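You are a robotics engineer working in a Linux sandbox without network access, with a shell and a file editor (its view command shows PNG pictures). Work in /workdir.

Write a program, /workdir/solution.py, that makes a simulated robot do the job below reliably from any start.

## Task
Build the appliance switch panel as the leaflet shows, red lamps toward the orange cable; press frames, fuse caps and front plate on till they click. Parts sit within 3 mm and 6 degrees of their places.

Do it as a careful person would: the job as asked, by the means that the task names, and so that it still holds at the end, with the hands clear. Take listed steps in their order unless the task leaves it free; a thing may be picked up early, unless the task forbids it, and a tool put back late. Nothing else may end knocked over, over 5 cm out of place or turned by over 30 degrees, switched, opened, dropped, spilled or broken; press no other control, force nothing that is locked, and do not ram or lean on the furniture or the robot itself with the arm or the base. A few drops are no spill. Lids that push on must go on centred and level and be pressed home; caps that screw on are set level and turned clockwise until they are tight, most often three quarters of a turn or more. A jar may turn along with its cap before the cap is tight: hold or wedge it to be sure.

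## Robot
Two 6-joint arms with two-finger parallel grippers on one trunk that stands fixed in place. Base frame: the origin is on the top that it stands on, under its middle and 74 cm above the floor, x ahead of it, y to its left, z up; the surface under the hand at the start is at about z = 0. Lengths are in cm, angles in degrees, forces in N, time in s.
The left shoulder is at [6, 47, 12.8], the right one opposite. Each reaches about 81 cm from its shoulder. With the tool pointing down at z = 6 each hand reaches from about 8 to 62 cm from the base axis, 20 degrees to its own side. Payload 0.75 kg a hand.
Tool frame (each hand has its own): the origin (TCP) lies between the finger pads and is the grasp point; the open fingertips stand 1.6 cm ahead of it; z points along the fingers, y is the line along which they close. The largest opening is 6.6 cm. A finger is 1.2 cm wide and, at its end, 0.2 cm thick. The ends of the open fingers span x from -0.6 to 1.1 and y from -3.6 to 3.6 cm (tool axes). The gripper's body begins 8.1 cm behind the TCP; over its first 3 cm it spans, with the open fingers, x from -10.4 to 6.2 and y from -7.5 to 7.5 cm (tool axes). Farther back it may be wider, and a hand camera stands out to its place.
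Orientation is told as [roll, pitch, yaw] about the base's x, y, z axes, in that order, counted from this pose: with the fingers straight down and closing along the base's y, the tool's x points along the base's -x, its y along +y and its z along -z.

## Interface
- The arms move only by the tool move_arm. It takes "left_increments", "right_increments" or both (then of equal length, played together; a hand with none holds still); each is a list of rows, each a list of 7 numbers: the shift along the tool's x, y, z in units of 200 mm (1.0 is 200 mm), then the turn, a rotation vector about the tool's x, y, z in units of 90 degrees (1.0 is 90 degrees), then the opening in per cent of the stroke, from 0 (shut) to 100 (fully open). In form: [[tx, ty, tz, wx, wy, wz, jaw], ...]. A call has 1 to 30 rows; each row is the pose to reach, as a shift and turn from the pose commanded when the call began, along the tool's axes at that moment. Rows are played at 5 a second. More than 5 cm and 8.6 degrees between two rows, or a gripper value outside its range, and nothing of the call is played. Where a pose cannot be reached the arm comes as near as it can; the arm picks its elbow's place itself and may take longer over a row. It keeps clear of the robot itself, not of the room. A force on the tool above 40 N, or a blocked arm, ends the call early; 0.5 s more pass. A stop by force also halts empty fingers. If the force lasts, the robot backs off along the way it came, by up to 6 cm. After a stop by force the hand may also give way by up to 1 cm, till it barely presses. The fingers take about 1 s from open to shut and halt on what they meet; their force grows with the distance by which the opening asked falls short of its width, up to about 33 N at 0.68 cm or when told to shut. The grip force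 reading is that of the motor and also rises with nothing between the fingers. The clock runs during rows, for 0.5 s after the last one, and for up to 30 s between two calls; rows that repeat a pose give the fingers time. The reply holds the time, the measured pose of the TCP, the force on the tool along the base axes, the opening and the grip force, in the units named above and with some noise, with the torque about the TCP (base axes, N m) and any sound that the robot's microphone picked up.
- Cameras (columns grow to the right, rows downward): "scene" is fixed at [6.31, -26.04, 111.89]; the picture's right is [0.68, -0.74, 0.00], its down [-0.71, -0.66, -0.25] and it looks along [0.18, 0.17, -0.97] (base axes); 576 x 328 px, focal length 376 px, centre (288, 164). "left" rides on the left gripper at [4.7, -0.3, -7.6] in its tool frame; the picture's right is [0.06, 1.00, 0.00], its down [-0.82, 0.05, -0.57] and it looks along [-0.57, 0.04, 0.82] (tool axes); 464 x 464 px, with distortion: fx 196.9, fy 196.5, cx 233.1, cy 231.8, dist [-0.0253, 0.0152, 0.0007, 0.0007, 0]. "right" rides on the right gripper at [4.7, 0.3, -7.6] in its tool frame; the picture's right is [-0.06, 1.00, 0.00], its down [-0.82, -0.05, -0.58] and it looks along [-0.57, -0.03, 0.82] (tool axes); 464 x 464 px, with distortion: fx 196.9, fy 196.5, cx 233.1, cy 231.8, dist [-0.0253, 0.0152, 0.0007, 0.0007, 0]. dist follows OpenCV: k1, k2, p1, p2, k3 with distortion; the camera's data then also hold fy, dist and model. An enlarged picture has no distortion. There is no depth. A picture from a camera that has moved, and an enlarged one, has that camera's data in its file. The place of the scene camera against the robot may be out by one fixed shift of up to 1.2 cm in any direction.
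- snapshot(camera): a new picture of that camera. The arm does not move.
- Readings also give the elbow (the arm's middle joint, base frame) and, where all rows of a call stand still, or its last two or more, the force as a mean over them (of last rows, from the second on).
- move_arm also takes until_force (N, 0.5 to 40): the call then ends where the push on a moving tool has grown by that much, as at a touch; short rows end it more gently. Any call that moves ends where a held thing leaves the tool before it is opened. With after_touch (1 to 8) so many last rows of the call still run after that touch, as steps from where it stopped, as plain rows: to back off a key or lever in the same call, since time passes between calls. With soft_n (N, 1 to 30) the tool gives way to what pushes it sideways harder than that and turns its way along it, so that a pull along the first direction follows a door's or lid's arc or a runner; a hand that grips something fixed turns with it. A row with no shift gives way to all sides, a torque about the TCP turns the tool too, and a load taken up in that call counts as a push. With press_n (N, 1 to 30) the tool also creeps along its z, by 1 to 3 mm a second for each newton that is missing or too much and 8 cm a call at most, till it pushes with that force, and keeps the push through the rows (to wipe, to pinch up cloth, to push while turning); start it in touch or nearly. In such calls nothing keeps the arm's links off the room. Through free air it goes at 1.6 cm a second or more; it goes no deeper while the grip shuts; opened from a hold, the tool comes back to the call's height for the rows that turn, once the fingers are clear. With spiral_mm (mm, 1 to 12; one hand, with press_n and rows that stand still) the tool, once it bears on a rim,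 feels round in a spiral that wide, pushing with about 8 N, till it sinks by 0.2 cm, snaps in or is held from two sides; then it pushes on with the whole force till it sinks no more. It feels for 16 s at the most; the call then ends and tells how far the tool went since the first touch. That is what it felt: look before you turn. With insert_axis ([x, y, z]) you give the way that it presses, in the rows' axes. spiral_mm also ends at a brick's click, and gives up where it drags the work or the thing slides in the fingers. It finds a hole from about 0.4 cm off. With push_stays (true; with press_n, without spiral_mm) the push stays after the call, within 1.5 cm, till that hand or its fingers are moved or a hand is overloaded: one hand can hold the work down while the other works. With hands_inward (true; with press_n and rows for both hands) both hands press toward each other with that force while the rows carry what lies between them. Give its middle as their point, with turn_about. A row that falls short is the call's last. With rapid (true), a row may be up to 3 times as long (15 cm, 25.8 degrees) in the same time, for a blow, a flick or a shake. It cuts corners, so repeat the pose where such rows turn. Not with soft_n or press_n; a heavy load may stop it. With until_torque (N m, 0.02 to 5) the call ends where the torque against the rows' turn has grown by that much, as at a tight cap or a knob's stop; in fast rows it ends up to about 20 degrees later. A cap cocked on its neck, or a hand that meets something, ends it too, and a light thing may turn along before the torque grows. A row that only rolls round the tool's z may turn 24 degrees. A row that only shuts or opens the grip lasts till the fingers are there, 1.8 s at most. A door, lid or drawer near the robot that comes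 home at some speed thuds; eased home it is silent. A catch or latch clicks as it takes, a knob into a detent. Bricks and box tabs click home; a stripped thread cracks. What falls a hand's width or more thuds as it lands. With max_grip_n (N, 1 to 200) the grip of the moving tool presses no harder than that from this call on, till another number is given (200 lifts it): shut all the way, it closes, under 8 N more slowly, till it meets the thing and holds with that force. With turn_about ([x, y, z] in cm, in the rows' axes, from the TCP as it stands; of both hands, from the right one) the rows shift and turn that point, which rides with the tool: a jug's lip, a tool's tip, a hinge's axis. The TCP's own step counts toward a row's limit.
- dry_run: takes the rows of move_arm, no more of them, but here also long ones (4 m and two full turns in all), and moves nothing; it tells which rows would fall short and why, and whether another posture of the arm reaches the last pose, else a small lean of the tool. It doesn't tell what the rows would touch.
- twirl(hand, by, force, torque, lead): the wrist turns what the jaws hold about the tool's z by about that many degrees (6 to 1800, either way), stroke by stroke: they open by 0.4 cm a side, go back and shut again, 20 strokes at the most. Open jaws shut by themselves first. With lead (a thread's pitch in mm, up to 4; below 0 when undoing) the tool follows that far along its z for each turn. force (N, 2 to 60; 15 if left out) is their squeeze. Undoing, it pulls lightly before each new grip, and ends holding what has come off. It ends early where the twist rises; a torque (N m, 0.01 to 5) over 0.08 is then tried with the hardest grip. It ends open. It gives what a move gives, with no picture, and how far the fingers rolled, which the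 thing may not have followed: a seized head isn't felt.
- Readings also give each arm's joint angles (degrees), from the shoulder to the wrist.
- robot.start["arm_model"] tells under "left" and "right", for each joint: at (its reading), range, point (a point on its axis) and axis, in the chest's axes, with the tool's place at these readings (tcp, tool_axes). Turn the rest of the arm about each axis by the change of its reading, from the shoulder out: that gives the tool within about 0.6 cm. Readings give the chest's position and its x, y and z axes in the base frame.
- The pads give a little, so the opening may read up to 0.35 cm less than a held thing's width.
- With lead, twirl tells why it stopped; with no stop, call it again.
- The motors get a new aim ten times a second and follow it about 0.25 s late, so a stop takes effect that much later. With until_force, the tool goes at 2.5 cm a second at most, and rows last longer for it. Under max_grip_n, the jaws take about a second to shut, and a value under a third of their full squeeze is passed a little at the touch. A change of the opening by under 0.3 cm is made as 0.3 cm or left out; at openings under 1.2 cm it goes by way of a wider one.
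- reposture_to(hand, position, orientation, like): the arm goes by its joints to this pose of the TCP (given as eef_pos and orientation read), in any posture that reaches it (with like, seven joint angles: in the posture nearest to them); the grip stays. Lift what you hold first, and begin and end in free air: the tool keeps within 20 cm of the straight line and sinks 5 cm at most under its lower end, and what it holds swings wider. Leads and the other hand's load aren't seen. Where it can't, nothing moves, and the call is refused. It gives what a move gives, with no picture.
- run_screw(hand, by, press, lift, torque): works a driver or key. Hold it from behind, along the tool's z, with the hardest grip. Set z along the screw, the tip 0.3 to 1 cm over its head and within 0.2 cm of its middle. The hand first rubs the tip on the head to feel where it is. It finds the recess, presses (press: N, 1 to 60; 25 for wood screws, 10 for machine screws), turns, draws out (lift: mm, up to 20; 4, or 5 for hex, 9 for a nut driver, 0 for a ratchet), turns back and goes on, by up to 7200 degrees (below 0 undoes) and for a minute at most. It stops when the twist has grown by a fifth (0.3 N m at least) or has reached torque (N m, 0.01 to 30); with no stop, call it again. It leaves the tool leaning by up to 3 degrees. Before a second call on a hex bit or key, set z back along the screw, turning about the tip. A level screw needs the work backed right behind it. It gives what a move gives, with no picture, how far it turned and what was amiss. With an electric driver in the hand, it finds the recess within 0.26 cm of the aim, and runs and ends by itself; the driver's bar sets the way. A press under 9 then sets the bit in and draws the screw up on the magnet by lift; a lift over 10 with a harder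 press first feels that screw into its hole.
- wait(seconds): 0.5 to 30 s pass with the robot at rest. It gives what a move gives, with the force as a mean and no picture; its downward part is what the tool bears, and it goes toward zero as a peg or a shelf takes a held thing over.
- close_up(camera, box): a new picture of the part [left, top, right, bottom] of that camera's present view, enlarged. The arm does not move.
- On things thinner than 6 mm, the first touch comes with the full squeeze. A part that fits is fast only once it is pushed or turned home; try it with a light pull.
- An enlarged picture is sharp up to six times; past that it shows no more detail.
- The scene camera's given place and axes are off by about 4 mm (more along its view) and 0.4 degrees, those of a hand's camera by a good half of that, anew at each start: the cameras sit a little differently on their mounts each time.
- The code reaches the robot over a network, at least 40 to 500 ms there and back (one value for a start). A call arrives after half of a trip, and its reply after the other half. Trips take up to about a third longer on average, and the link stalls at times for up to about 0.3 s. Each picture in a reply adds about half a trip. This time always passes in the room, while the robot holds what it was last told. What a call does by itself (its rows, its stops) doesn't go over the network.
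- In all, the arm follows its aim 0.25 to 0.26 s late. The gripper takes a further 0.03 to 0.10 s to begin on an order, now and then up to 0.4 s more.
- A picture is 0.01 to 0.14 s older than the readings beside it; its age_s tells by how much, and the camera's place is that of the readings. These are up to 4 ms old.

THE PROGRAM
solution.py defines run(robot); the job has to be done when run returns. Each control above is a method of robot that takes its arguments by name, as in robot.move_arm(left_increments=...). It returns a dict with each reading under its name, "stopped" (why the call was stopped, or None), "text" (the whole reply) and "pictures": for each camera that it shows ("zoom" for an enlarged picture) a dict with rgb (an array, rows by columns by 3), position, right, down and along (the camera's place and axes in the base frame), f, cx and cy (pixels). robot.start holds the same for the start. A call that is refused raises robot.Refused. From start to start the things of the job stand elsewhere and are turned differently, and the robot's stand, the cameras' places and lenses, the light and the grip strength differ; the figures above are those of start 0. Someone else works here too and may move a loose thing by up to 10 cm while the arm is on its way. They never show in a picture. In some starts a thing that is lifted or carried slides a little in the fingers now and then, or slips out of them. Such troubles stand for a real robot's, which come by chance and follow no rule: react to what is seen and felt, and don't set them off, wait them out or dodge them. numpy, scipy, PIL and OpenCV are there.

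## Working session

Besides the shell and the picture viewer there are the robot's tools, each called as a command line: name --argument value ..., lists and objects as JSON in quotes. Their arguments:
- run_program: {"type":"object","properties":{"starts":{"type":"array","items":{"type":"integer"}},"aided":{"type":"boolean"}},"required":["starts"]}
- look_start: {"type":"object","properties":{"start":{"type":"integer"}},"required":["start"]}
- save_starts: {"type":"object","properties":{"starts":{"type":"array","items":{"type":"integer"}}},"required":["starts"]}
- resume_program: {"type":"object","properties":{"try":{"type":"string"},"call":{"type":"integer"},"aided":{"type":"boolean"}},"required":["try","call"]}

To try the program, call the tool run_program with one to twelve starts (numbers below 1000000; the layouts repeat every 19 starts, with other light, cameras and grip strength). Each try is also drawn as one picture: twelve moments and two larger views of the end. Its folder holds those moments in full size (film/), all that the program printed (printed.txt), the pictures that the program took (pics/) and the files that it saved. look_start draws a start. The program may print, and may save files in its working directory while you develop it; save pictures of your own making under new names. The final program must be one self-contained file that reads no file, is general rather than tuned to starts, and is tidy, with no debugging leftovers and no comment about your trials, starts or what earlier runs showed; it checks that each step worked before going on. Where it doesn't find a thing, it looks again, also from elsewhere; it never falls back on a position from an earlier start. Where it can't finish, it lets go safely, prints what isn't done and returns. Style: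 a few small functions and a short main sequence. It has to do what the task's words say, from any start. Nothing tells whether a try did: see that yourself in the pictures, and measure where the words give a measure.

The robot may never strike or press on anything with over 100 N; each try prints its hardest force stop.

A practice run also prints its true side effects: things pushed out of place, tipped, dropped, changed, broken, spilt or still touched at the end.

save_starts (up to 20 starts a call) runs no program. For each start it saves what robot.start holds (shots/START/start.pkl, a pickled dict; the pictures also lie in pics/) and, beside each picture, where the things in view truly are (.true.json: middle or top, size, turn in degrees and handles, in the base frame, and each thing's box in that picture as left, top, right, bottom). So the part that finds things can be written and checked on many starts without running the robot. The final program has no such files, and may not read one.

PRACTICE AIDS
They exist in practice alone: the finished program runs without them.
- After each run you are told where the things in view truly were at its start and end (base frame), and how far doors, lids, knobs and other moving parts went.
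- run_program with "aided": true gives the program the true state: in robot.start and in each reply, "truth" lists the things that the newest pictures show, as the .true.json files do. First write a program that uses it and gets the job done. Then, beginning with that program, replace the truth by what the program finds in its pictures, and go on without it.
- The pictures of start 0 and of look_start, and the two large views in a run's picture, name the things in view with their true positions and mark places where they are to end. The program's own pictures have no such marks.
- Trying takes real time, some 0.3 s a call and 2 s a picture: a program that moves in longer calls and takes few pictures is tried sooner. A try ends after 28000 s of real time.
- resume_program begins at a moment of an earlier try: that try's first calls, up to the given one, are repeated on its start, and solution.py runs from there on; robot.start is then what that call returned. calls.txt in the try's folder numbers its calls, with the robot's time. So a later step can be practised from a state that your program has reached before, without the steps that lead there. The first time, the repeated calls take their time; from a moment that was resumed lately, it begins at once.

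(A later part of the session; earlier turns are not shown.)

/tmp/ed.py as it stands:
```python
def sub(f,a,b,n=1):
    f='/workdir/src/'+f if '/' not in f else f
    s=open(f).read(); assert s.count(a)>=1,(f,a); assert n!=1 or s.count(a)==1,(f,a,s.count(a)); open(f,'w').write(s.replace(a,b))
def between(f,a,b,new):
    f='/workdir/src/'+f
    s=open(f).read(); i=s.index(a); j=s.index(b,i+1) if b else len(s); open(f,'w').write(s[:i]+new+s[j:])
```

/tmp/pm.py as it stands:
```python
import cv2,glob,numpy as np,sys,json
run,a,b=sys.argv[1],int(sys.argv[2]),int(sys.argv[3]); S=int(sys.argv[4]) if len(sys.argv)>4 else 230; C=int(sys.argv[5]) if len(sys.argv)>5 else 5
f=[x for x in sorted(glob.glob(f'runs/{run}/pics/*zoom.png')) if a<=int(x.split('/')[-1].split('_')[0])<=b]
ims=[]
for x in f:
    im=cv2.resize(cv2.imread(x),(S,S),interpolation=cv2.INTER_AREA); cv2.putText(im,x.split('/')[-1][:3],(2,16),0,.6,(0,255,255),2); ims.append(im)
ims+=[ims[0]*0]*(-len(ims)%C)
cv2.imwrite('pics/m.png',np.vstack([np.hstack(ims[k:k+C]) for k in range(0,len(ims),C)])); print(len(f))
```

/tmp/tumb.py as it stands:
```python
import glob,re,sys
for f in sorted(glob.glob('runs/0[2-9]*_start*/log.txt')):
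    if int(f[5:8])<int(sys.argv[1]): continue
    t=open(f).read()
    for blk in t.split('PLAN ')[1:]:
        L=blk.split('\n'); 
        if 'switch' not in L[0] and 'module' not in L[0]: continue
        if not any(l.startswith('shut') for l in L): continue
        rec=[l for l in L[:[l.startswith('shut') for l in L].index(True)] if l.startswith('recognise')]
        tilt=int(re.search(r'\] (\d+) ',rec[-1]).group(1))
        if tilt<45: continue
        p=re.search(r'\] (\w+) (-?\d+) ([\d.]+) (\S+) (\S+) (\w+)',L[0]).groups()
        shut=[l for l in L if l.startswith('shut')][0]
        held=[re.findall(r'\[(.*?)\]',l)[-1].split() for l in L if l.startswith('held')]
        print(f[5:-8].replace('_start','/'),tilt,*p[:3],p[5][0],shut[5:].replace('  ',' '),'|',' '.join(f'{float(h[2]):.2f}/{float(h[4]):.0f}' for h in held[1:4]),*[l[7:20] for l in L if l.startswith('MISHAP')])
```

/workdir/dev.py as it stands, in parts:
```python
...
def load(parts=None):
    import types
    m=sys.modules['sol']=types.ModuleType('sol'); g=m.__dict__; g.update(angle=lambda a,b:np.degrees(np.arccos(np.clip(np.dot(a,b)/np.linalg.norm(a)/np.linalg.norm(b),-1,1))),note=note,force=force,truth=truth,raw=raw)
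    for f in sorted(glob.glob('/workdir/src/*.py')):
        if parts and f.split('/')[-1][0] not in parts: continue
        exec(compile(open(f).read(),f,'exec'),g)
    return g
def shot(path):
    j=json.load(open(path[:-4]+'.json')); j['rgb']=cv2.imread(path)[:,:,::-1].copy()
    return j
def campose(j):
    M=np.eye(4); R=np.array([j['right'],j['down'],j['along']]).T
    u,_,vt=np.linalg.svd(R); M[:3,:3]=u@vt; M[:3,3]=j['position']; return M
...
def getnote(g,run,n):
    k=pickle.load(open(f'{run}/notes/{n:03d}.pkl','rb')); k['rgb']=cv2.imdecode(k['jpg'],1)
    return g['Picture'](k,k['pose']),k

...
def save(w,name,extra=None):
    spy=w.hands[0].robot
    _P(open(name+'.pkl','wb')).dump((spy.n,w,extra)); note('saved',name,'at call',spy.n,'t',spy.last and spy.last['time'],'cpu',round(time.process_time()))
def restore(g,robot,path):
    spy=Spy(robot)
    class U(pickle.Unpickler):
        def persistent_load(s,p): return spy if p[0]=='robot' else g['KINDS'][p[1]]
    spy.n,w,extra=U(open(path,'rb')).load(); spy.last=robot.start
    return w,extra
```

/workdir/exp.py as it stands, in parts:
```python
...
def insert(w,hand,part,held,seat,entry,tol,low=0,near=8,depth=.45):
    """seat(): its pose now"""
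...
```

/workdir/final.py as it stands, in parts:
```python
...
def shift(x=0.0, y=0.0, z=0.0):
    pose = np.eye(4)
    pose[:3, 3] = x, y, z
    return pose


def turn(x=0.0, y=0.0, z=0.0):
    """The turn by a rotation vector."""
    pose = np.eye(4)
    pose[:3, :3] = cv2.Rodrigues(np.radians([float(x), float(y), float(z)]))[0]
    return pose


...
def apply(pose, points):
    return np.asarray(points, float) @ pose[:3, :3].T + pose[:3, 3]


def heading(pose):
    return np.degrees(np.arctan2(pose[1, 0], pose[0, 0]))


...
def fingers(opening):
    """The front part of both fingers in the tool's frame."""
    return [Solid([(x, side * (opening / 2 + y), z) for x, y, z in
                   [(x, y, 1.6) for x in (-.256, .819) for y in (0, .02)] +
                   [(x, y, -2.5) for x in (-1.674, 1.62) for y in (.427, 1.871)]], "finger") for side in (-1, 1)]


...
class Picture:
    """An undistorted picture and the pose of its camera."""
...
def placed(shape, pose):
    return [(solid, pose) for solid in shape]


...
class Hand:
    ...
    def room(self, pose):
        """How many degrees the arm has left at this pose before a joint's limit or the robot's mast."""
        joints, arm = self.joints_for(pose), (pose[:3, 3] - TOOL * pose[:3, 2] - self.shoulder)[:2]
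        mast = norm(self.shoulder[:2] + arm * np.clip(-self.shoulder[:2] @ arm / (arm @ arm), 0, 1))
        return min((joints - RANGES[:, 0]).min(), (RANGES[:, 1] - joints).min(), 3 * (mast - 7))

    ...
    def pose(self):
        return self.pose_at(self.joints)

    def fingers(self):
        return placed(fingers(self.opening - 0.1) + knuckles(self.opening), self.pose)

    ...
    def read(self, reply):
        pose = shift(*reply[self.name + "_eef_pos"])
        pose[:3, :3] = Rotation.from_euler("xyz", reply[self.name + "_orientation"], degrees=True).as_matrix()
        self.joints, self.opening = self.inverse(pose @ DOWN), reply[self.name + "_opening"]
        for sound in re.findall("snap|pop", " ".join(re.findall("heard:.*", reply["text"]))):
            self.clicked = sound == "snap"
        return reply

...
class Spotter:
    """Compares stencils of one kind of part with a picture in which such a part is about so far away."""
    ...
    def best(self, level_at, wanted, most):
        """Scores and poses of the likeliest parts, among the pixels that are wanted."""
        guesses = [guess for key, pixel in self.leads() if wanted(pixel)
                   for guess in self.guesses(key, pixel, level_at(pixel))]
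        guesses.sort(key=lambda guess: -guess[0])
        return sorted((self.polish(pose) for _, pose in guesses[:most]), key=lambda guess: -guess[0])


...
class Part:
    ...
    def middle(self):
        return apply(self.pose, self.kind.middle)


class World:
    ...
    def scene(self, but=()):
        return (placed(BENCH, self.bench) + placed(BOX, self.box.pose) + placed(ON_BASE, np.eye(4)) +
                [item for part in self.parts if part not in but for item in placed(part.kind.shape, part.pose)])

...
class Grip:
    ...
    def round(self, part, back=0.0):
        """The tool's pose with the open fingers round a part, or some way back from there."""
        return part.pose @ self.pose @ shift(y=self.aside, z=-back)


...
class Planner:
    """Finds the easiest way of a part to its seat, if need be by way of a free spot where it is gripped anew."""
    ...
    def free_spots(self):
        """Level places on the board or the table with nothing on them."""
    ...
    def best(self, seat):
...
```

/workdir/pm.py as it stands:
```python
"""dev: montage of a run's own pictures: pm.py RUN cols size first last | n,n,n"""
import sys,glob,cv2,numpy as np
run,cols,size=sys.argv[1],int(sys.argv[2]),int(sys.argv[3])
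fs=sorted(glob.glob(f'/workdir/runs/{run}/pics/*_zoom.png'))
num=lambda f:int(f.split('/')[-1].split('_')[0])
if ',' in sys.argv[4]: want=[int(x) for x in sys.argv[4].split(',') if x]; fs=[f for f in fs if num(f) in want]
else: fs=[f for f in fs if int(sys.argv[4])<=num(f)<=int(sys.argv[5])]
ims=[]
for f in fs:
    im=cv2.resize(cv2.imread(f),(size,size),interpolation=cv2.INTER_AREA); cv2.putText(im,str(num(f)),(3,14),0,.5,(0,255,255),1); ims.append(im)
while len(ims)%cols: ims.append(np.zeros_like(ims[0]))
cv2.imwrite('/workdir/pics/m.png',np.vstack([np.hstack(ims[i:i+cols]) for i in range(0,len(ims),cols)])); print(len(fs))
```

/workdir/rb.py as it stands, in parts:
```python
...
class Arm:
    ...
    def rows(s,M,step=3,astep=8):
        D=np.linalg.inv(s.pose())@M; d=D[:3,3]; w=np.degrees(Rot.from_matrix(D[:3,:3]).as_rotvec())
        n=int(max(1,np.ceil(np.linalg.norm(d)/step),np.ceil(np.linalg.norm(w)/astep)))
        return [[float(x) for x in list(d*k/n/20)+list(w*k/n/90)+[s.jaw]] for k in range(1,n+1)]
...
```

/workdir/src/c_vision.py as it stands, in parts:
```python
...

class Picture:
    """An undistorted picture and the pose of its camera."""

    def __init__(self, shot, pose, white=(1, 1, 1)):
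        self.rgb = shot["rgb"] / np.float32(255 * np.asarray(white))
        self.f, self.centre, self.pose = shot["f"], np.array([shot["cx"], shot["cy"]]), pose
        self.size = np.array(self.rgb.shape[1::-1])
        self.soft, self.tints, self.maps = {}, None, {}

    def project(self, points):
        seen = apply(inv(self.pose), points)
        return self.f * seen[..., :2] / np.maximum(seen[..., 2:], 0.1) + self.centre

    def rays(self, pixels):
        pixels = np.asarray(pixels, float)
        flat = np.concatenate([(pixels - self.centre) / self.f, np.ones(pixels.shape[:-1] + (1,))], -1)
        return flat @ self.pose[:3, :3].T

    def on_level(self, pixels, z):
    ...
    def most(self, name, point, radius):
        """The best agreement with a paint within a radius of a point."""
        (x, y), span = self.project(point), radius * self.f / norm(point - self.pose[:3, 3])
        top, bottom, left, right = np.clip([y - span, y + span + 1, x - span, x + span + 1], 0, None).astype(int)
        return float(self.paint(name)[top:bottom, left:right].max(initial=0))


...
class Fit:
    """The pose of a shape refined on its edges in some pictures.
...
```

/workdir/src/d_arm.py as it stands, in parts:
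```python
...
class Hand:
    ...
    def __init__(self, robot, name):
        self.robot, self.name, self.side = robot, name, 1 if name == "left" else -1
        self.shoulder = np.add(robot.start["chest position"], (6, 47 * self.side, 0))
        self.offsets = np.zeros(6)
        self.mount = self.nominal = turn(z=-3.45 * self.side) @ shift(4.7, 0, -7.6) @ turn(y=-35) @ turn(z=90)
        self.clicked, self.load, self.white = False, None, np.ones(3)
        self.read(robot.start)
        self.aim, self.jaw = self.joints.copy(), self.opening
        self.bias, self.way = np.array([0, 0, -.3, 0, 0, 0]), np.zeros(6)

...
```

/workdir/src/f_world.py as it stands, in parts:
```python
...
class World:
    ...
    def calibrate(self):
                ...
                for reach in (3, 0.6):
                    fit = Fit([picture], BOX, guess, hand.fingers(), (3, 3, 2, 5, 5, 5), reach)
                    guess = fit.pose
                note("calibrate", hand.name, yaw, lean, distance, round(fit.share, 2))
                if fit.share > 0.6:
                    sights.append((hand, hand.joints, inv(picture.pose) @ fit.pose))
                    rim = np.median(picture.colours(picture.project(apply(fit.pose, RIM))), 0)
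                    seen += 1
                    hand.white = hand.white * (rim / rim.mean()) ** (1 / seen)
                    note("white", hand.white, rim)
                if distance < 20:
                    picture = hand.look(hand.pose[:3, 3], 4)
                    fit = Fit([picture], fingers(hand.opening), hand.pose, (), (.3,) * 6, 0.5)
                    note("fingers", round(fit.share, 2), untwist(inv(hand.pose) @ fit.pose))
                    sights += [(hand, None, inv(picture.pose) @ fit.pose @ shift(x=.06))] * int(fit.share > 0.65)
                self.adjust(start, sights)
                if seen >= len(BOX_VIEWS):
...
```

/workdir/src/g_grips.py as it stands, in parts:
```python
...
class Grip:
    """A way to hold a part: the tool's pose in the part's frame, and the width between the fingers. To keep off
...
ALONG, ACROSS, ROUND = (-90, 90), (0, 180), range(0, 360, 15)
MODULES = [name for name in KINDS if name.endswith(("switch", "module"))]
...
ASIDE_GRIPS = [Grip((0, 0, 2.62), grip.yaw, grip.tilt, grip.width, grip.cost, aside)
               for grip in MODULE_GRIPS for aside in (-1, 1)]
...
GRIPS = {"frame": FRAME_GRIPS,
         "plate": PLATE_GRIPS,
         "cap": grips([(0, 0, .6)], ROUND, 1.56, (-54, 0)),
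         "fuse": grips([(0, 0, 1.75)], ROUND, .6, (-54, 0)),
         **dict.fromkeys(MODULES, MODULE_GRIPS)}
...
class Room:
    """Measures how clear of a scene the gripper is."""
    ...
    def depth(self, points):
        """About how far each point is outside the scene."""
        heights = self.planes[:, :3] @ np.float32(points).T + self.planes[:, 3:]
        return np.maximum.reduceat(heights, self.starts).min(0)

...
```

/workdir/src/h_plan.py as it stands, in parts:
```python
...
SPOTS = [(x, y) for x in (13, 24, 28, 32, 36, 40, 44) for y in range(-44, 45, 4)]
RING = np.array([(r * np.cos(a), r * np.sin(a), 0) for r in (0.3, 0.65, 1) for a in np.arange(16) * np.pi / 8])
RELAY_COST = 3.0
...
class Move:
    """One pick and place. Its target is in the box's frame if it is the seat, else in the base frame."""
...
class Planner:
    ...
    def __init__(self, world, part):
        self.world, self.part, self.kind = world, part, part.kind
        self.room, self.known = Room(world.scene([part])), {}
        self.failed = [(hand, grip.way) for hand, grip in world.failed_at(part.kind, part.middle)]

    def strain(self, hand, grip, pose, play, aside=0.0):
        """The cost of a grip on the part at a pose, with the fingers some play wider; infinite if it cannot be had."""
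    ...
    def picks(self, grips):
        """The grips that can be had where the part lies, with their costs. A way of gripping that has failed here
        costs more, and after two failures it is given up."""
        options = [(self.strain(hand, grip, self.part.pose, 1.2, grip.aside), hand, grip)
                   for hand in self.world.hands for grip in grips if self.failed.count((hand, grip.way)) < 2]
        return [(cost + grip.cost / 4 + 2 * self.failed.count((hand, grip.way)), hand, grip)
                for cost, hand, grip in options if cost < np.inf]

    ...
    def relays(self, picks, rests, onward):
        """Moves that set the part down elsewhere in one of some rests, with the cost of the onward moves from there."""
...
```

```bash
cd /workdir; sed -i "s/p=re.search(r'\\\\] (\\\\w+) (-?\\\\d+) (\[\\\\d.\]+) (\\\\S+) (\\\\S+) (\\\\w+)',L\[0\]).groups()/p=L[0].split('] ')[1].split(); p=p[:3]+['','','T' if 'True' in p else 'F']/" /tmp/tumb.py; python3 /tmp/tumb.py 26
```

```text
026/12 77 left 18 2.0 F 1.89 [ 0.02 0.05 -0.12] | 0.01/-0 -0.10/1
026/13 77 left -30 2.0 F 1.9 [-0.21 -0.27 0.2 ] | 0.00/0 it slipped ou
026/13 78 right 42 3.17 F 3.1 [0.02 0.05 0.09] | 0.21/-0 -0.09/0
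026/18 85 left 36 3.17 F 3.09 [ 0.02 0.15 -0.38] | 0.04/-0 -0.10/-1
026/4 86 left 48 3.17 F 3.08 [-0.01 0.  0.11] | 0.02/1 -0.01/2
027/21 86 left 36 3.17 T 3.09 [-0.07 -0.07 -0.04] | 0.07/1 -0.02/1
027/23 86 left 48 3.17 F 3.09 [-0.01 -0.06 0.11] | -0.09/1 0.12/0
027/25 84 left 30 3.17 T 3.08 [ 0.08 -0.16 -0.06] | 0.01/0 0.01/-1
027/27 87 left 42 3.17 F 3.1 [ 0.03 0.08 -0.03] | -0.05/4 0.07/1
027/35 87 right 42 3.17 T 3.08 [-0.13 0.05 0.13] | -0.11/5 0.04/1
027/35 85 left 36 3.17 F 3.08 [-0.02 0.33 -0.45] | 0.04/-1 -0.18/-0
027/36 87 left 42 3.17 F 3.08 [ 0.01 -0.02 -0.04] | -0.01/5 0.15/0
027/37 86 left 36 3.17 F 3.1 [ 0.07 0.12 -0.26] | 0.00/-0 0.05/1
030/46 87 left 48 3.17 F 3.08 [-0.06 -0.34 -0. ] | -0.00/-0 0.02/0
030/48 87 left 120 3.95 F 3.89 [ 0.05 -0.06 0.14] | 0.01/0 -0.06/1
030/48 84 right 24 3.17 T 0.0 [ 0.02 -0.04 -0.15] |  the fingers d
030/48 83 left 30 3.17 F 3.07 [-0.02 0.06 0.02] | -0.00/-0 -0.04/-0
030/50 77 left 18 2.0 F 1.89 [-0.04 -0.08 0.18] | 0.00/-0 -0.00/-1
030/51 77 left -30 2.0 F 1.89 [-0.08 -0.15 0.23] | -0.00/0 -0.00/-0
030/54 87 right 42 3.17 T 3.08 [ 0.07 0.01 -0.14] | -0.00/-0 0.01/-0 -0.01/-1
030/54 86 left 30 3.17 F 3.08 [-0.03 -0.09 -0.05] | 0.02/-0 -0.03/-1
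030/55 87 left 42 3.17 F 3.08 [ 0.08 -0.07 -0.04] | -0.00/0 0.13/3
030/56 86 left 36 3.17 F 3.08 [ 0.13 0.16 -0.23] | 0.01/1 -0.06/1
031/48 87 left 120 3.95 F 3.89 [ 0.03 -0.05 0.11] | 0.01/-0 -0.06/1
031/48 82 right 24 3.17 T 0.0 [-0.05 0.13 0.03] |  the fingers d
033/48 86 left 110 3.95 F 3.89 [-0.07 0.05 -0.18] | -0.00/0 -0.09/0
033/48 86 left 30 3.17 F 3.11 [ 0.01 -0.02 -0.1 ] | 0.00/-0 0.00/0
033/51 76 left 24 2.0 F 1.89 [-0.03 0.09 -0.29] | -0.00/-0 -0.01/-0
033/59 86 left -42 3.17 F 3.07 [-0.  -0.03 0.13] | 0.01/0 0.00/0
033/61 86 left -90 3.95 F 3.88 [ 0.02 -0.05 0.26] | -0.01/0 0.00/0
033/61 86 left 42 3.17 F 3.09 [-0.05 -0.07 0.07] | 0.00/0 0.07/0
033/63 86 left 30 3.17 T 3.08 [ 0.05 -0.04 0.03] | 0.04/-0 0.02/0 0.00/0
033/65 86 left 42 3.17 F 3.09 [ 0.17 -0.04 -0.16] | -0.00/0 0.00/0
033/67 86 left 100 3.95 F 3.88 [-0.09 -0.08 0.03] | 0.01/-0 -0.02/0
033/67 86 left -42 3.17 F 3.08 [-0.  0.01 0.07] | -0.01/0 -0.00/0
035/74 86 left 42 3.17 F 3.09 [ 0.13 0.04 -0.06] | -0.01/0 -0.02/0
041/78 86 left -42 3.17 F 3.08 [ 0.55 -0.85 0.01] | -0.07/0 -0.03/-0
042/78 86 left 36 3.17 T 3.08 [ 0.01 -0.01 0.04] | 0.06/-0 0.14/0
043/80 86 left -90 3.95 F 3.88 [ 0.01 0.05 -0.13] | -0.00/-0 0.40/-32
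043/80 86 left 42 3.17 F 3.09 [-0.12 0.13 -0.17] | 0.01/-0 -0.05/-0
043/82 86 left 30 3.17 T 3.1 [ 0.04 -0.09 -0.05] | 0.03/-0 0.09/0 0.01/0
043/84 86 left 42 3.17 F 3.08 [ 0.02 -0.03 0.03] | -0.03/-0 -0.03/-0
043/86 86 left 110 3.95 F 3.89 [-0.12 0.08 -0.13] | 0.01/-0 -0.20/-0
043/86 86 left 36 3.17 T 3.09 [-0.03 -0.03 -0.06] | 0.00/0 -0.02/-0
043/88 76 left 18 2.0 F 1.89 [-0.01 -0.11 0.26] | -0.00/-0 0.00/-0
043/89 76 left -30 2.0 F 1.88 [ 0.12 0.07 -0.13] | -0.02/0 -0.01/-0
044/101 86 left 30 3.17 T 3.07 [ 0.01 -0.09 -0.02] | 0.03/-0 0.02/0
044/103 86 left -54 3.17 F 3.1 [-0.01 -0.44 0.43] | -0.03/-0 -0.00/-0
044/92 86 right 36 3.17 T 3.07 [-0.01 0.13 0.16] | -0.00/0 -0.01/0
044/92 86 left 30 3.17 F 3.1 [ 0.05 -0.07 -0.06] | 0.02/-0 -0.00/0
044/93 86 left 42 3.17 F 3.08 [ 0.17 -0.04 0.07] |  it slipped ou
044/93 84 right -90 3.95 F 3.88 [-0.05 0.14 0.18] | 0.00/-0 0.20/0
044/93 86 right 30 3.17 F 3.08 [ 0.02 0.06 -0.01] | 0.00/0 -0.07/0
044/94 86 left 36 3.17 F 3.1 [-0.02 -0.  -0.05] | 0.00/0 -0.03/-0
044/97 86 left 36 3.17 T 3.08 [ 0.13 -0.01 -0.07] | 0.01/-0 0.04/0
044/99 86 left 100 3.95 F 3.88 [-0.02 0.09 -0.19] | -0.04/-0 -0.01/-0
044/99 86 left 30 3.17 T 3.08 [ 0.01 0.05 -0.16] | 0.01/0 -0.08/0
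047/105 86 left 120 3.95 F 3.89 [-0.08 0.07 -0.05] | -0.01/0 -0.01/0
047/105 86 left 36 3.17 T 3.11 [-0.01 -0.03 0.12] | 0.00/-0 -0.01/0
047/107 76 left 18 2.0 F 1.89 [ 0.05 0.08 -0.17] | 0.03/-0 0.01/-0
047/108 76 left -30 2.0 F 1.91 [ 0.07 0.07 -0.17] | 0.02/0 -0.00/0
047/111 86 right 42 3.17 T 3.09 [ 0.05 -0.15 -0.25] | -0.00/0 0.00/0 -0.01/0
047/111 86 left 30 3.17 F 3.09 [-0.03 -0.14 0.05] | 0.01/-0 -0.04/0
047/112 86 left -54 3.17 F 3.08 [-0.02 0.03 -0.05] | 0.01/0 0.01/0
047/113 86 left 36 3.17 F 3.08 [-0.02 0.06 0. ] | 0.01/0 -0.00/0
052/116 86 left 36 3.17 T 3.08 [ 0.03 0.04 -0. ] | 0.00/0 -0.05/0
052/118 86 left 90 3.95 F 3.89 [ 0.05 -0.  -0.09] | 0.00/-0 -0.02/-0
052/118 86 left 42 3.17 F 3.07 [-0.03 0.01 0.09] | -0.02/-0 0.03/0
052/120 86 left 30 3.17 T 3.1 [ 0.1  0.16 -0.32] |  it slipped ou
052/120 86 left 30 3.17 T 3.08 [-0.  0.13 -0.19] | 0.07/0 it slipped ou
052/122 86 left -54 3.17 F 3.1 [ 0.09 -0.11 0.2 ] | -0.01/0 0.02/0
052/124 86 left 110 3.95 F 3.86 [-0.04 -0.01 -0.04] | -0.01/-0 0.02/0
052/124 86 left 36 3.17 T 3.08 [-0.02 -0.02 -0.04] | -0.00/0 -0.00/0 0.00/0
052/126 76 left 18 2.0 F 1.89 [-0.04 -0.02 0.16] | 0.00/-0 0.06/-0
052/127 76 left -30 2.0 F 1.89 [-0.  0.16 -0. ] | -0.00/-0 -0.01/-0
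054/120 109 left 120 3.95 F 3.88 [-0.11 0.1 -0.1 ] | 0.04/0 0.02/-0
054/120 86 left 30 3.17 T 3.08 [-0.02 0.09 0.01] | -0.00/0 -0.09/-0
061/130 86 right 30 3.17 T 3.1 [ 0.01 -0.04 -0.03] | 0.00/-0 -0.08/0
061/130 86 left 36 3.17 F 3.1 [ 0.17 0.33 -0.43] | -0.06/0 0.03/0
061/131 86 left 42 3.17 F 3.08 [ 0.04 -0.  -0.13] | -0.01/0 0.01/0
061/132 86 left 36 3.17 F 3.07 [ 0.08 -0.02 -0.08] | 0.00/0 -0.04/-0
061/135 86 left 36 3.17 T 3.07 [ 0.1  0.08 -0.06] | 0.00/0 -0.03/0 0.01/0
061/137 86 left -90 3.95 F 3.89 [-0.03 -0.03 -0.06] | -0.01/-0 0.41/-28
061/137 86 left 110 3.95 F 3.89 [ 0.04 0.08 -0.18] | 0.01/0 -0.01/-0
061/137 86 left 30 3.17 T 3.08 [ 0.07 -0.04 0.02] | -0.04/0 -0.26/0
061/139 86 left 30 3.17 T 3.08 [ 0.03 0.06 -0.21] | 0.03/-0 0.11/-0
062/141 86 left 42 3.17 F 3.09 [ 0.06 -0.02 -0.06] | -0.01/0 -0.02/0
062/143 86 left 110 3.95 F 3.89 [-0.13 0.02 -0.02] | 0.02/-0 -0.05/0
062/143 86 left 36 3.17 T 3.1 [-0.01 0.02 -0.03] | -0.01/0 -0.04/0
062/145 76 left 18 2.0 F 1.89 [ 0.01 0.1 -0.28] | 0.00/-0 0.02/-0
062/146 76 left -30 2.0 F 1.89 [-0.01 0.11 -0.37] | 0.04/0 0.01/0
062/149 86 right 42 3.17 T 3.1 [-0.02 0.07 -0.01] | -0.00/0 -0.10/-0
062/149 86 left 36 3.17 F 3.1 [ 0.05 0.13 -0.23] | -0.00/0 -0.02/0
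062/150 86 left 42 3.17 F 3.1 [ 0.08 -0.1  0.04] | -0.00/0 0.01/0
062/151 86 left 36 3.17 F 3.07 [ 0.12 0.01 -0.07] | 0.03/-0 0.09/0
064/158 86 left 30 3.17 T 3.09 [0.04 0.01 0.05] | 0.08/0 -0.01/0
064/162 86 left 100 3.95 F 3.86 [-0.03 0.1  0.01] | 0.00/-0 -0.02/0
064/162 86 left 30 3.17 F 3.08 [ 0.08 -0.03 0.08] |  it slipped ou
064/162 86 left 30 3.17 F 3.08 [-0.18 -0.03 -0.24] | 0.03/-0 0.15/0
```

```bash
cd /workdir; cat /tmp/ed.py; cat > /tmp/pl.py <<'E'
import sys; sys.path.insert(0,'/workdir')
from dev import *
g=load(); globals().update({k:v for k,v in g.items() if k[0]!='_'})
class R: start={};Refused=Exception
rng=np.random.default_rng(0)
for run in sys.argv[2:]:
    for k in (2,3,4,5):
        w,_=restore(g,R,f'runs/{run}/s{k}.pkl'); seat=LEAFLET[k]
        for part in filter(seat.fits,w.parts):
            if part.pose[2,2]>0.7: continue
            p0=part.pose; out=[]
            for n in range(int(sys.argv[1])):
                part.pose=p0 if n==0 else shift(*rng.normal(0,.25,3))@shift(*part.middle)@turn(*rng.normal(0,2,3))@shift(*-part.middle)@p0
                t=time.time(); m=Planner(w,part).best(seat); part.pose=p0
                out.append('NONE' if not m else f"{m.hand.name[0]}{m.grip.tilt}/{m.grip.width}{'a' if m.grip.aside else ''}/{m.cost:.0f}{'F' if m.final else 'U' if m.target[2,2]>.9 else 'S'}")
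            print(run[4:],part.middle.round(1),' '.join(out),f'{time.time()-t:.0f}s',flush=True)
E
timeout 500 python3 /tmp/pl.py 10 064_start162 062_start143
```

```text
def sub(f,a,b,n=1):
    f='/workdir/src/'+f if '/' not in f else f
    s=open(f).read(); assert s.count(a)>=1,(f,a); assert n!=1 or s.count(a)==1,(f,a,s.count(a)); open(f,'w').write(s.replace(a,b))
def between(f,a,b,new):
    f='/workdir/src/'+f
    s=open(f).read(); i=s.index(a); j=s.index(b,i+1) if b else len(s); open(f,'w').write(s[:i]+new+s[j:])
start162 [15.3 29.9  0.9] l100/3.95/5S l110/3.95/5S l100/3.95/5S l100/3.95/5S l100/3.95/5S l100/3.95/5S l100/3.95/5S l100/3.95/5S l100/3.95/5S l100/3.95/5S 2s
start143 [15.3 30.1  1.3] l110/3.95/5S l110/3.95/5S l110/3.95/5S l110/3.95/5S l110/3.95/5S l110/3.95/5S l110/3.95/5S l110/3.95/5S l100/3.95/5S l110/3.95/5S 2s
```

```bash
cd /workdir; python3 /tmp/pm.py 063_start162 34 112 140 9; sed -n 24,70p runs/064_start162/log.txt | grep "scan\|recog" | cut -c1-70 | head -24
```

```text
44
scan [39 39  2] #0
recognise blue switch [29.02 33.88  3.38] 0 -75 0.76 0.76 #1
recognise fuse module [34.84 54.98  1.79] 70 1 0.33 0.33 #2
recognise cap [30.82 35.87  1.02] 0 -3 0.24 0.24 #3
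recognise racked fuse [47.52 18.94  3.24] 0 0 0.10 0.10 #4
recognise racked fuse [51.36 62.97  2.04] 0 12 0.05 0.05 #5
scan [19 39  2] #6
recognise green switch [21.05 20.2   3.38] 0 173 0.74 0.74 #7
recognise yellow switch [15.34 29.94  0.89] 86 -123 0.75 0.75 #8
recognise fuse module [16.81 28.23  2.54] 76 112 -0.10 -0.10 #9
recognise fuse module [ 9.21 37.18  4.25] 86 0 0.33 0.33 #10
recognise cap [31.21 35.87  1.01] 0 -8 -0.02 -0.02 #11
scan [19 13  2] #12
recognise frame [36.66 12.03  2.4 ] 0 0 0.87 0.87 #13
scan [39 13  2] #14
recognise frame [45.41 12.16  2.47] 0 0 0.80 0.80 #15
recognise cap [47.93 36.08  1.02] 0 -9 -0.25 -0.25 #16
scan [ 39 -39   2] #17
recognise plate [ 45.47 -42.14   4.32] 0 0 0.90 0.90 #18
recognise fuse module [ 42.12 -30.83   3.63] 0 48 0.84 0.84 #19
recognise fuse module [ 35.08 -30.46   3.46] 0 171 0.76 0.76 #20
recognise fuse module [ 35.03 -36.3    3.53] 76 178 0.13 0.13 #21
recognise fuse module [ 34.48 -37.71   3.66] 0 98 0.73 0.73 #22
recognise cap [ 27.62 -33.96   2.17] 1 -6 0.81 0.81 #23
```

View /workdir/pics/m.png

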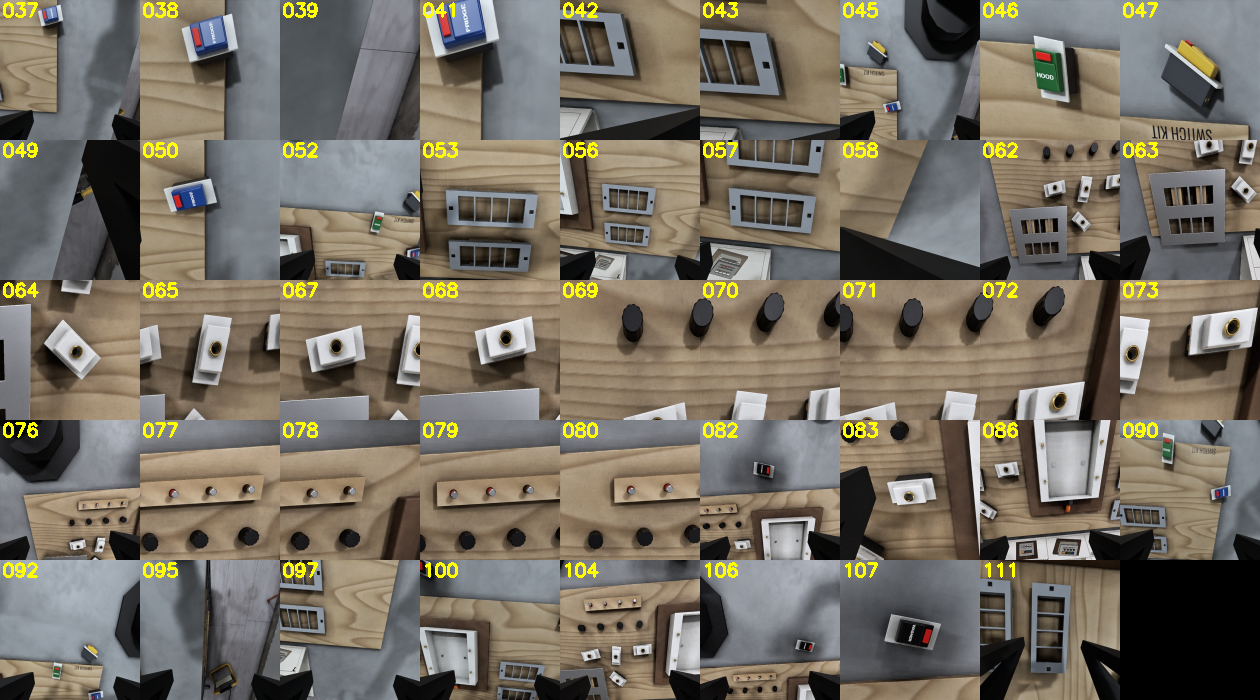

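```bash
cd /workdir; python3 - <<'E'
import sys; sys.path.insert(0,'/workdir')
from dev import *
import os
g=load(); globals().update({k:v for k,v in g.items() if k[0]!='_'})
class R: start={};Refused=Exception
out=[]
for run in sorted(glob.glob('runs/0[4-6]*_start*')):
    if os.path.exists(run+'/s0.pkl'):
        w,_=restore(g,R,run+'/s0.pkl'); out.append((round(float(w.bench[2,3]-6.65),2),run[5:].replace('_start','/')))
out.sort(); print(len(out),out[:4],out[-8:],[o for o in out if o[1].endswith('162')])
# the pose that the failed try must have found for the switch, and what the planner makes of it
w,_=restore(g,R,'runs/064_start162/s5.pkl'); part=[p for p in w.parts if p.kind.name=='yellow switch'][0]
pics=[]
for n in (303,301):
    j=shot(f'runs/063_start162/pics/{n}_zoom.png'); pics.append(Picture(j,campose(j)))
print([p.pose[:3,3] for p in pics], part.middle)
for dz in (-.35,-.25,0,.15,.21):
    b=w.bench; w.bench=shift(z=dz-(b[2,3]-6.65))@b; print(dz,len(list(Planner(w,part).free_spots()))); w.bench=b
E
```

```text
74 [(-0.12, '044/101'), (-0.11, '047/114'), (-0.09, '043/81'), (-0.08, '064/158')] [(0.11, '043/86'), (0.11, '062/148'), (0.11, '062/151'), (0.12, '052/124'), (0.15, '047/115'), (0.15, '062/143'), (0.17, '043/91'), (0.17, '064/162')] [(0.17, '064/162')]
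[array([10.75, 39.9 , 21.01]), array([15.04, 30.55, 23.11])] [15.34 29.94  0.89]
-0.35 0
-0.25 49
0 49
0.15 49
0.21 0
```

```bash
cd /workdir; python3 - <<'E'
exec(open('/tmp/ed.py').read())
# --- grips
between('g_grips.py','class Grip:','    def round','''class Grip:
    """A way to hold a part: the tool's pose in the part's frame, and the width between the fingers. The fingertips
    stay above the grip's point, or else reach some depth beyond it. To keep off an obstacle, the tool may come at
    the part from somewhat aside, opened wider."""

    def __init__(self, point, yaw, tilt, width, cost=0.0, aside=0.0, depth=0.0):
        lift = 0 if depth else 0.55 * abs(np.sin(np.radians(tilt)))
        self.pose = shift(*point) @ shift(z=lift) @ turn(z=yaw) @ turn(y=tilt) @ DOWN @ shift(*(0, 0, depth) - TIP)
        self.yaw, self.tilt, self.width, self.cost, self.aside = yaw, tilt, width, cost, aside
        self.way, self.opening = (yaw, width, aside), min(width + 1.4 + 2 * abs(aside), STROKE)

''')
between('g_grips.py','BODY_GRIPS =','\n\n\nclass Room','''# A module that has fallen over is held by its flange, near its centre of weight, and best with the camera on top.
FLANGE_GRIPS = [Grip((0, 0, 2.285), yaw, tilt, width, 4 * (tilt > 0), depth=0.5)
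                for yaws, width in ((ALONG, 5.0), (ACROSS, 2.47)) for yaw in yaws for tilt in range(-174, 180, 6)]
RIGHTING_GRIPS = [grip for grip in FLANGE_GRIPS if abs(grip.tilt) <= 54]''')
# --- planner
between('h_plan.py','    def free_spots','    def relays','''    def free_spots(self):
        """Level places on the board or the table with nothing on them."""
        ring, table = RING * (self.kind.radius + 0.8), self.world.bench[2, 3] - BOX_HEIGHT
        for x, y in SPOTS:
            for level in (table, table + 1.2):
                if (self.room.depth(ring + (x, y, level + 0.7)).min() > 0.5 and
                        self.room.depth(ring + (x, y, level - 0.3)).max() < 0 and
                        all(norm(at - (x, y)) > radius + self.kind.radius for at, radius in self.world.stands)):
                    yield shift(x, y, level)

''')
between('h_plan.py','    def best(self, seat):',None,'''    def rightings(self, insertions):
        """Moves that stand a fallen module up, or else turn it where it lies so that it can be stood up."""
        slanted = [Move(grip.cost / 4, hand, grip, None, False) for hand in self.world.hands
                   for grip in RIGHTING_GRIPS if abs(grip.tilt) == 42]
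        return (list(self.relays(self.picks(RIGHTING_GRIPS), UPRIGHT, insertions)) or
                list(self.relays(self.picks(FLANGE_GRIPS), self.kind.rests[1:], slanted)))

    def carries(self, insertions):
        """Moves with the grips that suit the seat: straight into it, or to a spot where a better one can be had."""
        family, picks = self.kind.family, self.picks(GRIPS[self.kind.family])
        costs = {(hand, grip): cost for cost, hand, grip in picks}
        moves = [Move(move.cost + costs[move.hand, move.grip], move.hand, move.grip, move.target, True)
                 for move in insertions if (move.hand, move.grip) in costs]
        if family != "fuse" and min([move.cost for move in moves] + [np.inf]) > insertions[0].cost + RELAY_COST + 1:
            moves += self.relays(picks, UPRIGHT, insertions[:6])
        if family in MODULES and (self.failed or not moves):
            moves += self.relays(self.picks(ASIDE_GRIPS), UPRIGHT, insertions[:6])
        return moves

    def best(self, seat):
        insertions, fallen = self.insertions(seat), self.kind.name in MODULES and self.part.pose[2, 2] < 0.7
        moves = insertions and (fallen and self.rightings(insertions[:6]) or self.carries(insertions))
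        return min(moves, key=lambda move: move.cost, default=None)
''')
E
timeout 560 python3 /tmp/pl.py 7 064_start162 064_start158 062_start141 062_start145 062_start146 062_start149 062_start150 062_start151 061_start135 061_start137
```

```text
start162 [15.3 29.9  0.9] l90/5.0/6S l102/5.0/6S NONE NONE NONE NONE l90/5.0/6S 1s
start158 [15.1  8.2  0.8] l-48/5.0/6U l-48/5.0/6U l-48/5.0/6U l-48/5.0/6U l-48/5.0/6U l-48/5.0/6U l-54/5.0/6U 2s
start141 [16.  26.8  0.9] l48/5.0/7U l48/5.0/7U l-96/5.0/5S l48/5.0/7U l-90/5.0/5S l48/3.17/8U l48/5.0/7U 2s
start145 [16.5 17.1  2.1] l-36/2.47/6U l-36/2.47/6U l-36/2.47/6U l-36/2.47/6U l-36/2.47/6U l-36/2.47/6U l-36/2.47/6U 1s
start146 [16.7 17.9  2.1] l-36/2.47/6U l-36/2.47/6U l-36/2.47/6U l-36/2.47/6U l-36/2.47/6U l-30/2.47/6U l-48/2.47/6U 7s
start149 [15.3 -6.8  1.2] r-54/5.0/6U r-54/5.0/6U r48/5.0/47U r48/5.0/46U r48/5.0/47U r-54/5.0/6U r-54/5.0/6U 1s
start149 [15.5 10.1  0.8] l-54/5.0/7U l36/3.17/7U l-84/5.0/5S l36/3.17/7U NONE l-48/5.0/6U l36/3.17/7U 2s
start150 [15.7 -2.7  1.1] l-78/5.0/6S l-96/5.0/6S l-78/5.0/6S l-78/5.0/6S l-60/5.0/7S l-72/5.0/6S NONE 1s
start151 [14.  25.6  1.2] l-48/5.0/6U l-84/5.0/5S l-48/5.0/6U l-48/5.0/6U l-48/5.0/6U l-48/5.0/6U l-48/5.0/6U 5s
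start135 [14.8 33.6  1.3] l-42/3.17a/7U l-42/3.17a/7U l-42/3.17a/7U l-42/3.17a/7U l-42/3.17a/7U l36/3.17/7F l30/3.17/7F 1s
start137 [16.7 11.5  1.6] l-102/5.0/5S l-102/5.0/5S l-102/5.0/5S l-102/5.0/5S l-102/5.0/5S l-102/5.0/5S l-102/5.0/5S 10s
```

```bash
cd /workdir; python3 - <<'E'
exec(open('/tmp/ed.py').read())
between('g_grips.py','# A module that has fallen','\n\n\nclass Room','''# A fallen module is held deep and near its centre of weight: best by the flange, and with the camera on top.
DEEP_GRIPS = [Grip((0, 0, z), yaw, tilt, width, cost + 4 * (tilt > 0), depth=0.4)
              for z, widths, least, cost in ((2.285, (5.0, 2.47), 0, 0), (1.1, (3.95, 2.16), 60, 6))
              for yaws, width in zip((ALONG, ACROSS), widths) for yaw in yaws
              for tilt in range(-174, 180, 6) if abs(tilt) >= least]
RIGHTING_GRIPS = [grip for grip in DEEP_GRIPS if abs(grip.tilt) <= 54]''')
sub('h_plan.py','self.picks(FLANGE_GRIPS)','self.picks(DEEP_GRIPS)')
sub('h_plan.py','''        self.room, self.known = Room(world.scene([part])), {}
''','''        self.room, self.known = Room(world.scene([part])), {}
        sunk = -Room(placed(BENCH[:2], world.bench)).depth(apply(part.pose, part.kind.corners)).min()
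        self.pose = shift(z=max(sunk, 0)) @ part.pose
''')
sub('h_plan.py','self.strain(hand, grip, self.part.pose, 1.2, grip.aside)','self.strain(hand, grip, self.pose, 1.2, grip.aside)')
E
timeout 560 python3 /tmp/pl.py 7 064_start162 064_start158 062_start141 062_start145 062_start146 062_start149 062_start150 062_start151 061_start135 061_start137
```

```text
start162 [15.3 29.9  0.9] l108/5.0/6S l108/5.0/6S l108/5.0/6S l108/5.0/6S l108/5.0/6S l108/5.0/6S l108/5.0/6S 3s
start158 [15.1  8.2  0.8] l-48/5.0/5U l-54/5.0/6U l-48/5.0/5U l-48/5.0/6U l-48/5.0/5U l-48/5.0/6U l-48/5.0/6U 1s
start141 [16.  26.8  0.9] l42/5.0/7U l48/5.0/7U l-96/5.0/5S l-54/5.0/7U l48/5.0/7U l48/5.0/7U l48/5.0/7U 1s
start145 [16.5 17.1  2.1] l-36/2.47/5U l-36/2.47/6U l-36/2.47/6U l-36/2.47/5U l-36/2.47/6U l-36/2.47/6U l-36/2.47/6U 1s
start146 [16.7 17.9  2.1] l-36/2.47/6U l-36/2.47/6U l-36/2.47/6U l-36/2.47/6U l-30/2.47/6U l-30/2.47/6U l-36/2.47/6U 5s
start149 [15.3 -6.8  1.2] r-54/5.0/6U r-54/5.0/6U r48/5.0/47U r-54/5.0/6U r-54/5.0/7U r-48/5.0/6U r-54/5.0/6U 1s
start149 [15.5 10.1  0.8] l-48/5.0/6U l-48/5.0/6U l-42/5.0/6U l-48/5.0/6U l-54/5.0/6U l-48/5.0/6U l-48/5.0/6U 2s
start150 [15.7 -2.7  1.1] l-78/5.0/6S l-96/5.0/6S l-78/5.0/6S l-78/5.0/6S l-66/5.0/6S l-54/5.0/7U l-78/5.0/6S 10s
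start151 [14.  25.6  1.2] l-48/5.0/6U l-48/5.0/6U l-48/5.0/6U l-48/5.0/6U l-48/5.0/6U l-48/5.0/6U l-48/5.0/6U 5s
start135 [14.8 33.6  1.3] l-42/3.17a/7U l-42/3.17a/7U l-42/3.17a/7U l-42/3.17a/7U l-42/3.17a/7U l30/3.17/6F l30/3.17/7F 1s
start137 [16.7 11.5  1.6] l-102/5.0/5S l-102/5.0/5S l-102/5.0/5S l-102/5.0/5S l-102/5.0/5S l-102/5.0/5S l-102/5.0/5S 15s
```

```bash
cd /workdir; python3 - <<'E'
exec(open('/tmp/ed.py').read())
between('c_vision.py','class Picture:','        self.f, self.centre','''class Picture:
    """An undistorted picture and the pose of its camera. Its colour cast is that of white; where this is not known,
    the brightest pixels are taken to be white."""

    def __init__(self, shot, pose, white=None):
        if white is None:
            shade = shot["rgb"].mean(-1)
            white = np.median(shot["rgb"][shade >= np.percentile(shade, 98)], 0) + 1
        self.white = white / np.mean(white)
        self.rgb = shot["rgb"] / np.float32(255 * self.white)
''')
sub('d_arm.py','self.clicked, self.load, self.white = False, None, np.ones(3)','self.clicked, self.load, self.white = False, None, None')
sub('f_world.py','hand.white = hand.white * (rim','hand.white = picture.white * (rim')
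E
sed -i "s/return g\['Picture'\](k,k\['pose'\]),k/return g['Picture'](k,k['pose'],np.ones(3)),k/" dev.py
cat > /tmp/fb2.py <<'E'
import sys; sys.path.insert(0,'/workdir')
from dev import *
g=load(); globals().update({k:v for k,v in g.items() if k[0]!='_'})
kind=KINDS['box']; seen=set(); rows=[]
for run in sorted(glob.glob('runs/0[3-6]*_start*')):
    s=int(run.split('start')[1]); fs=sorted(glob.glob(run+'/pics/00*_zoom.png'))
    if s in seen or not fs or s<46 or s%2!=int(sys.argv[1]): continue
    j=shot(fs[0]); M=campose(j)
    if norm(M[:3,3]-(33,0,5))<30: continue
    seen.add(s); row=[s]
    for white in (np.ones(3),None):
        P=Picture(j,M,white); b=Spotter(P,kind,norm(M[:3,3]-(33,0,5))).best(lambda p:1.2,lambda p:True,4)
        row.append(b[0][0] if b else 0)
    if b:
        pose=shift(*b[0][1][:3,3])@turn(z=(heading(b[0][1])+45)%90-45)
        fits=[Fit([P],BOX,pose@turn(z=yaw),(),(2,2,2,5,5,5),1.5) for yaw in (0,90,180,270)]
        row+=[fits[0].share,max(f.share for f in fits[1:])]; c=[P.most('orange',apply(f.pose,CABLE),.6) for f in fits]; row+=[c[0],max(c[1:]),*P.white,np.percentile(P.rgb.mean(-1),99)]
        rows.append(row)
    else: print('none',s)
np.save(f'/tmp/fb{sys.argv[1]}.npy',rows)
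E
(OMP_NUM_THREADS=1 python3 /tmp/fb2.py 0 & OMP_NUM_THREADS=1 python3 /tmp/fb2.py 1; wait); python3 - <<'E'
import numpy as np; np.set_printoptions(precision=2,suppress=True,linewidth=200)
a=np.r_[np.load('/tmp/fb0.npy'),np.load('/tmp/fb1.npy')]; print(len(a),'cols: start raw balanced share other cable other white(3) bright')
print(np.percentile(a,[0,5,50,95,100],axis=0)); print(a[np.argsort(a[:,2])[:4]]); print(a[a[:,0]==157]); print(a[np.argsort(a[:,5]-a[:,6])[:4]])
E
```

```text
117 cols: start raw balanced share other cable other white(3) bright
[[ 46.     0.     0.54   0.47   0.46   0.44   0.4    0.95   0.98   0.94   0.71]
 [ 52.8    0.54   0.63   0.69   0.58   0.98   0.44   0.97   0.99   0.96   0.75]
 [105.     0.67   0.7    0.78   0.68   1.     0.6    1.01   1.     0.99   0.84]
 [157.2    0.76   0.76   0.83   0.72   1.     0.74   1.04   1.01   1.03   0.96]
 [163.     0.79   0.77   0.86   0.78   1.     0.87   1.07   1.01   1.04   1.  ]]
[[ 62.     0.54   0.54   0.77   0.65   0.98   0.8    1.     1.     1.     1.  ]
 [101.     0.59   0.62   0.79   0.77   1.     0.64   1.02   1.     0.98   0.85]
 [ 85.     0.51   0.62   0.7    0.6    1.     0.68   1.04   1.     0.96   0.8 ]
 [143.     0.59   0.62   0.47   0.69   0.44   0.57   1.02   1.     0.98   0.85]]
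[[157.     0.     0.67   0.82   0.68   1.     0.87   1.07   0.99   0.94   0.91]]
[[143.     0.59   0.62   0.47   0.69   0.44   0.57   1.02   1.     0.98   0.85]
 [157.     0.     0.67   0.82   0.68   1.     0.87   1.07   0.99   0.94   0.91]
 [ 62.     0.54   0.54   0.77   0.65   0.98   0.8    1.     1.     1.     1.  ]
 [148.     0.6    0.65   0.8    0.67   1.     0.79   1.02   1.     0.98   0.77]]
```

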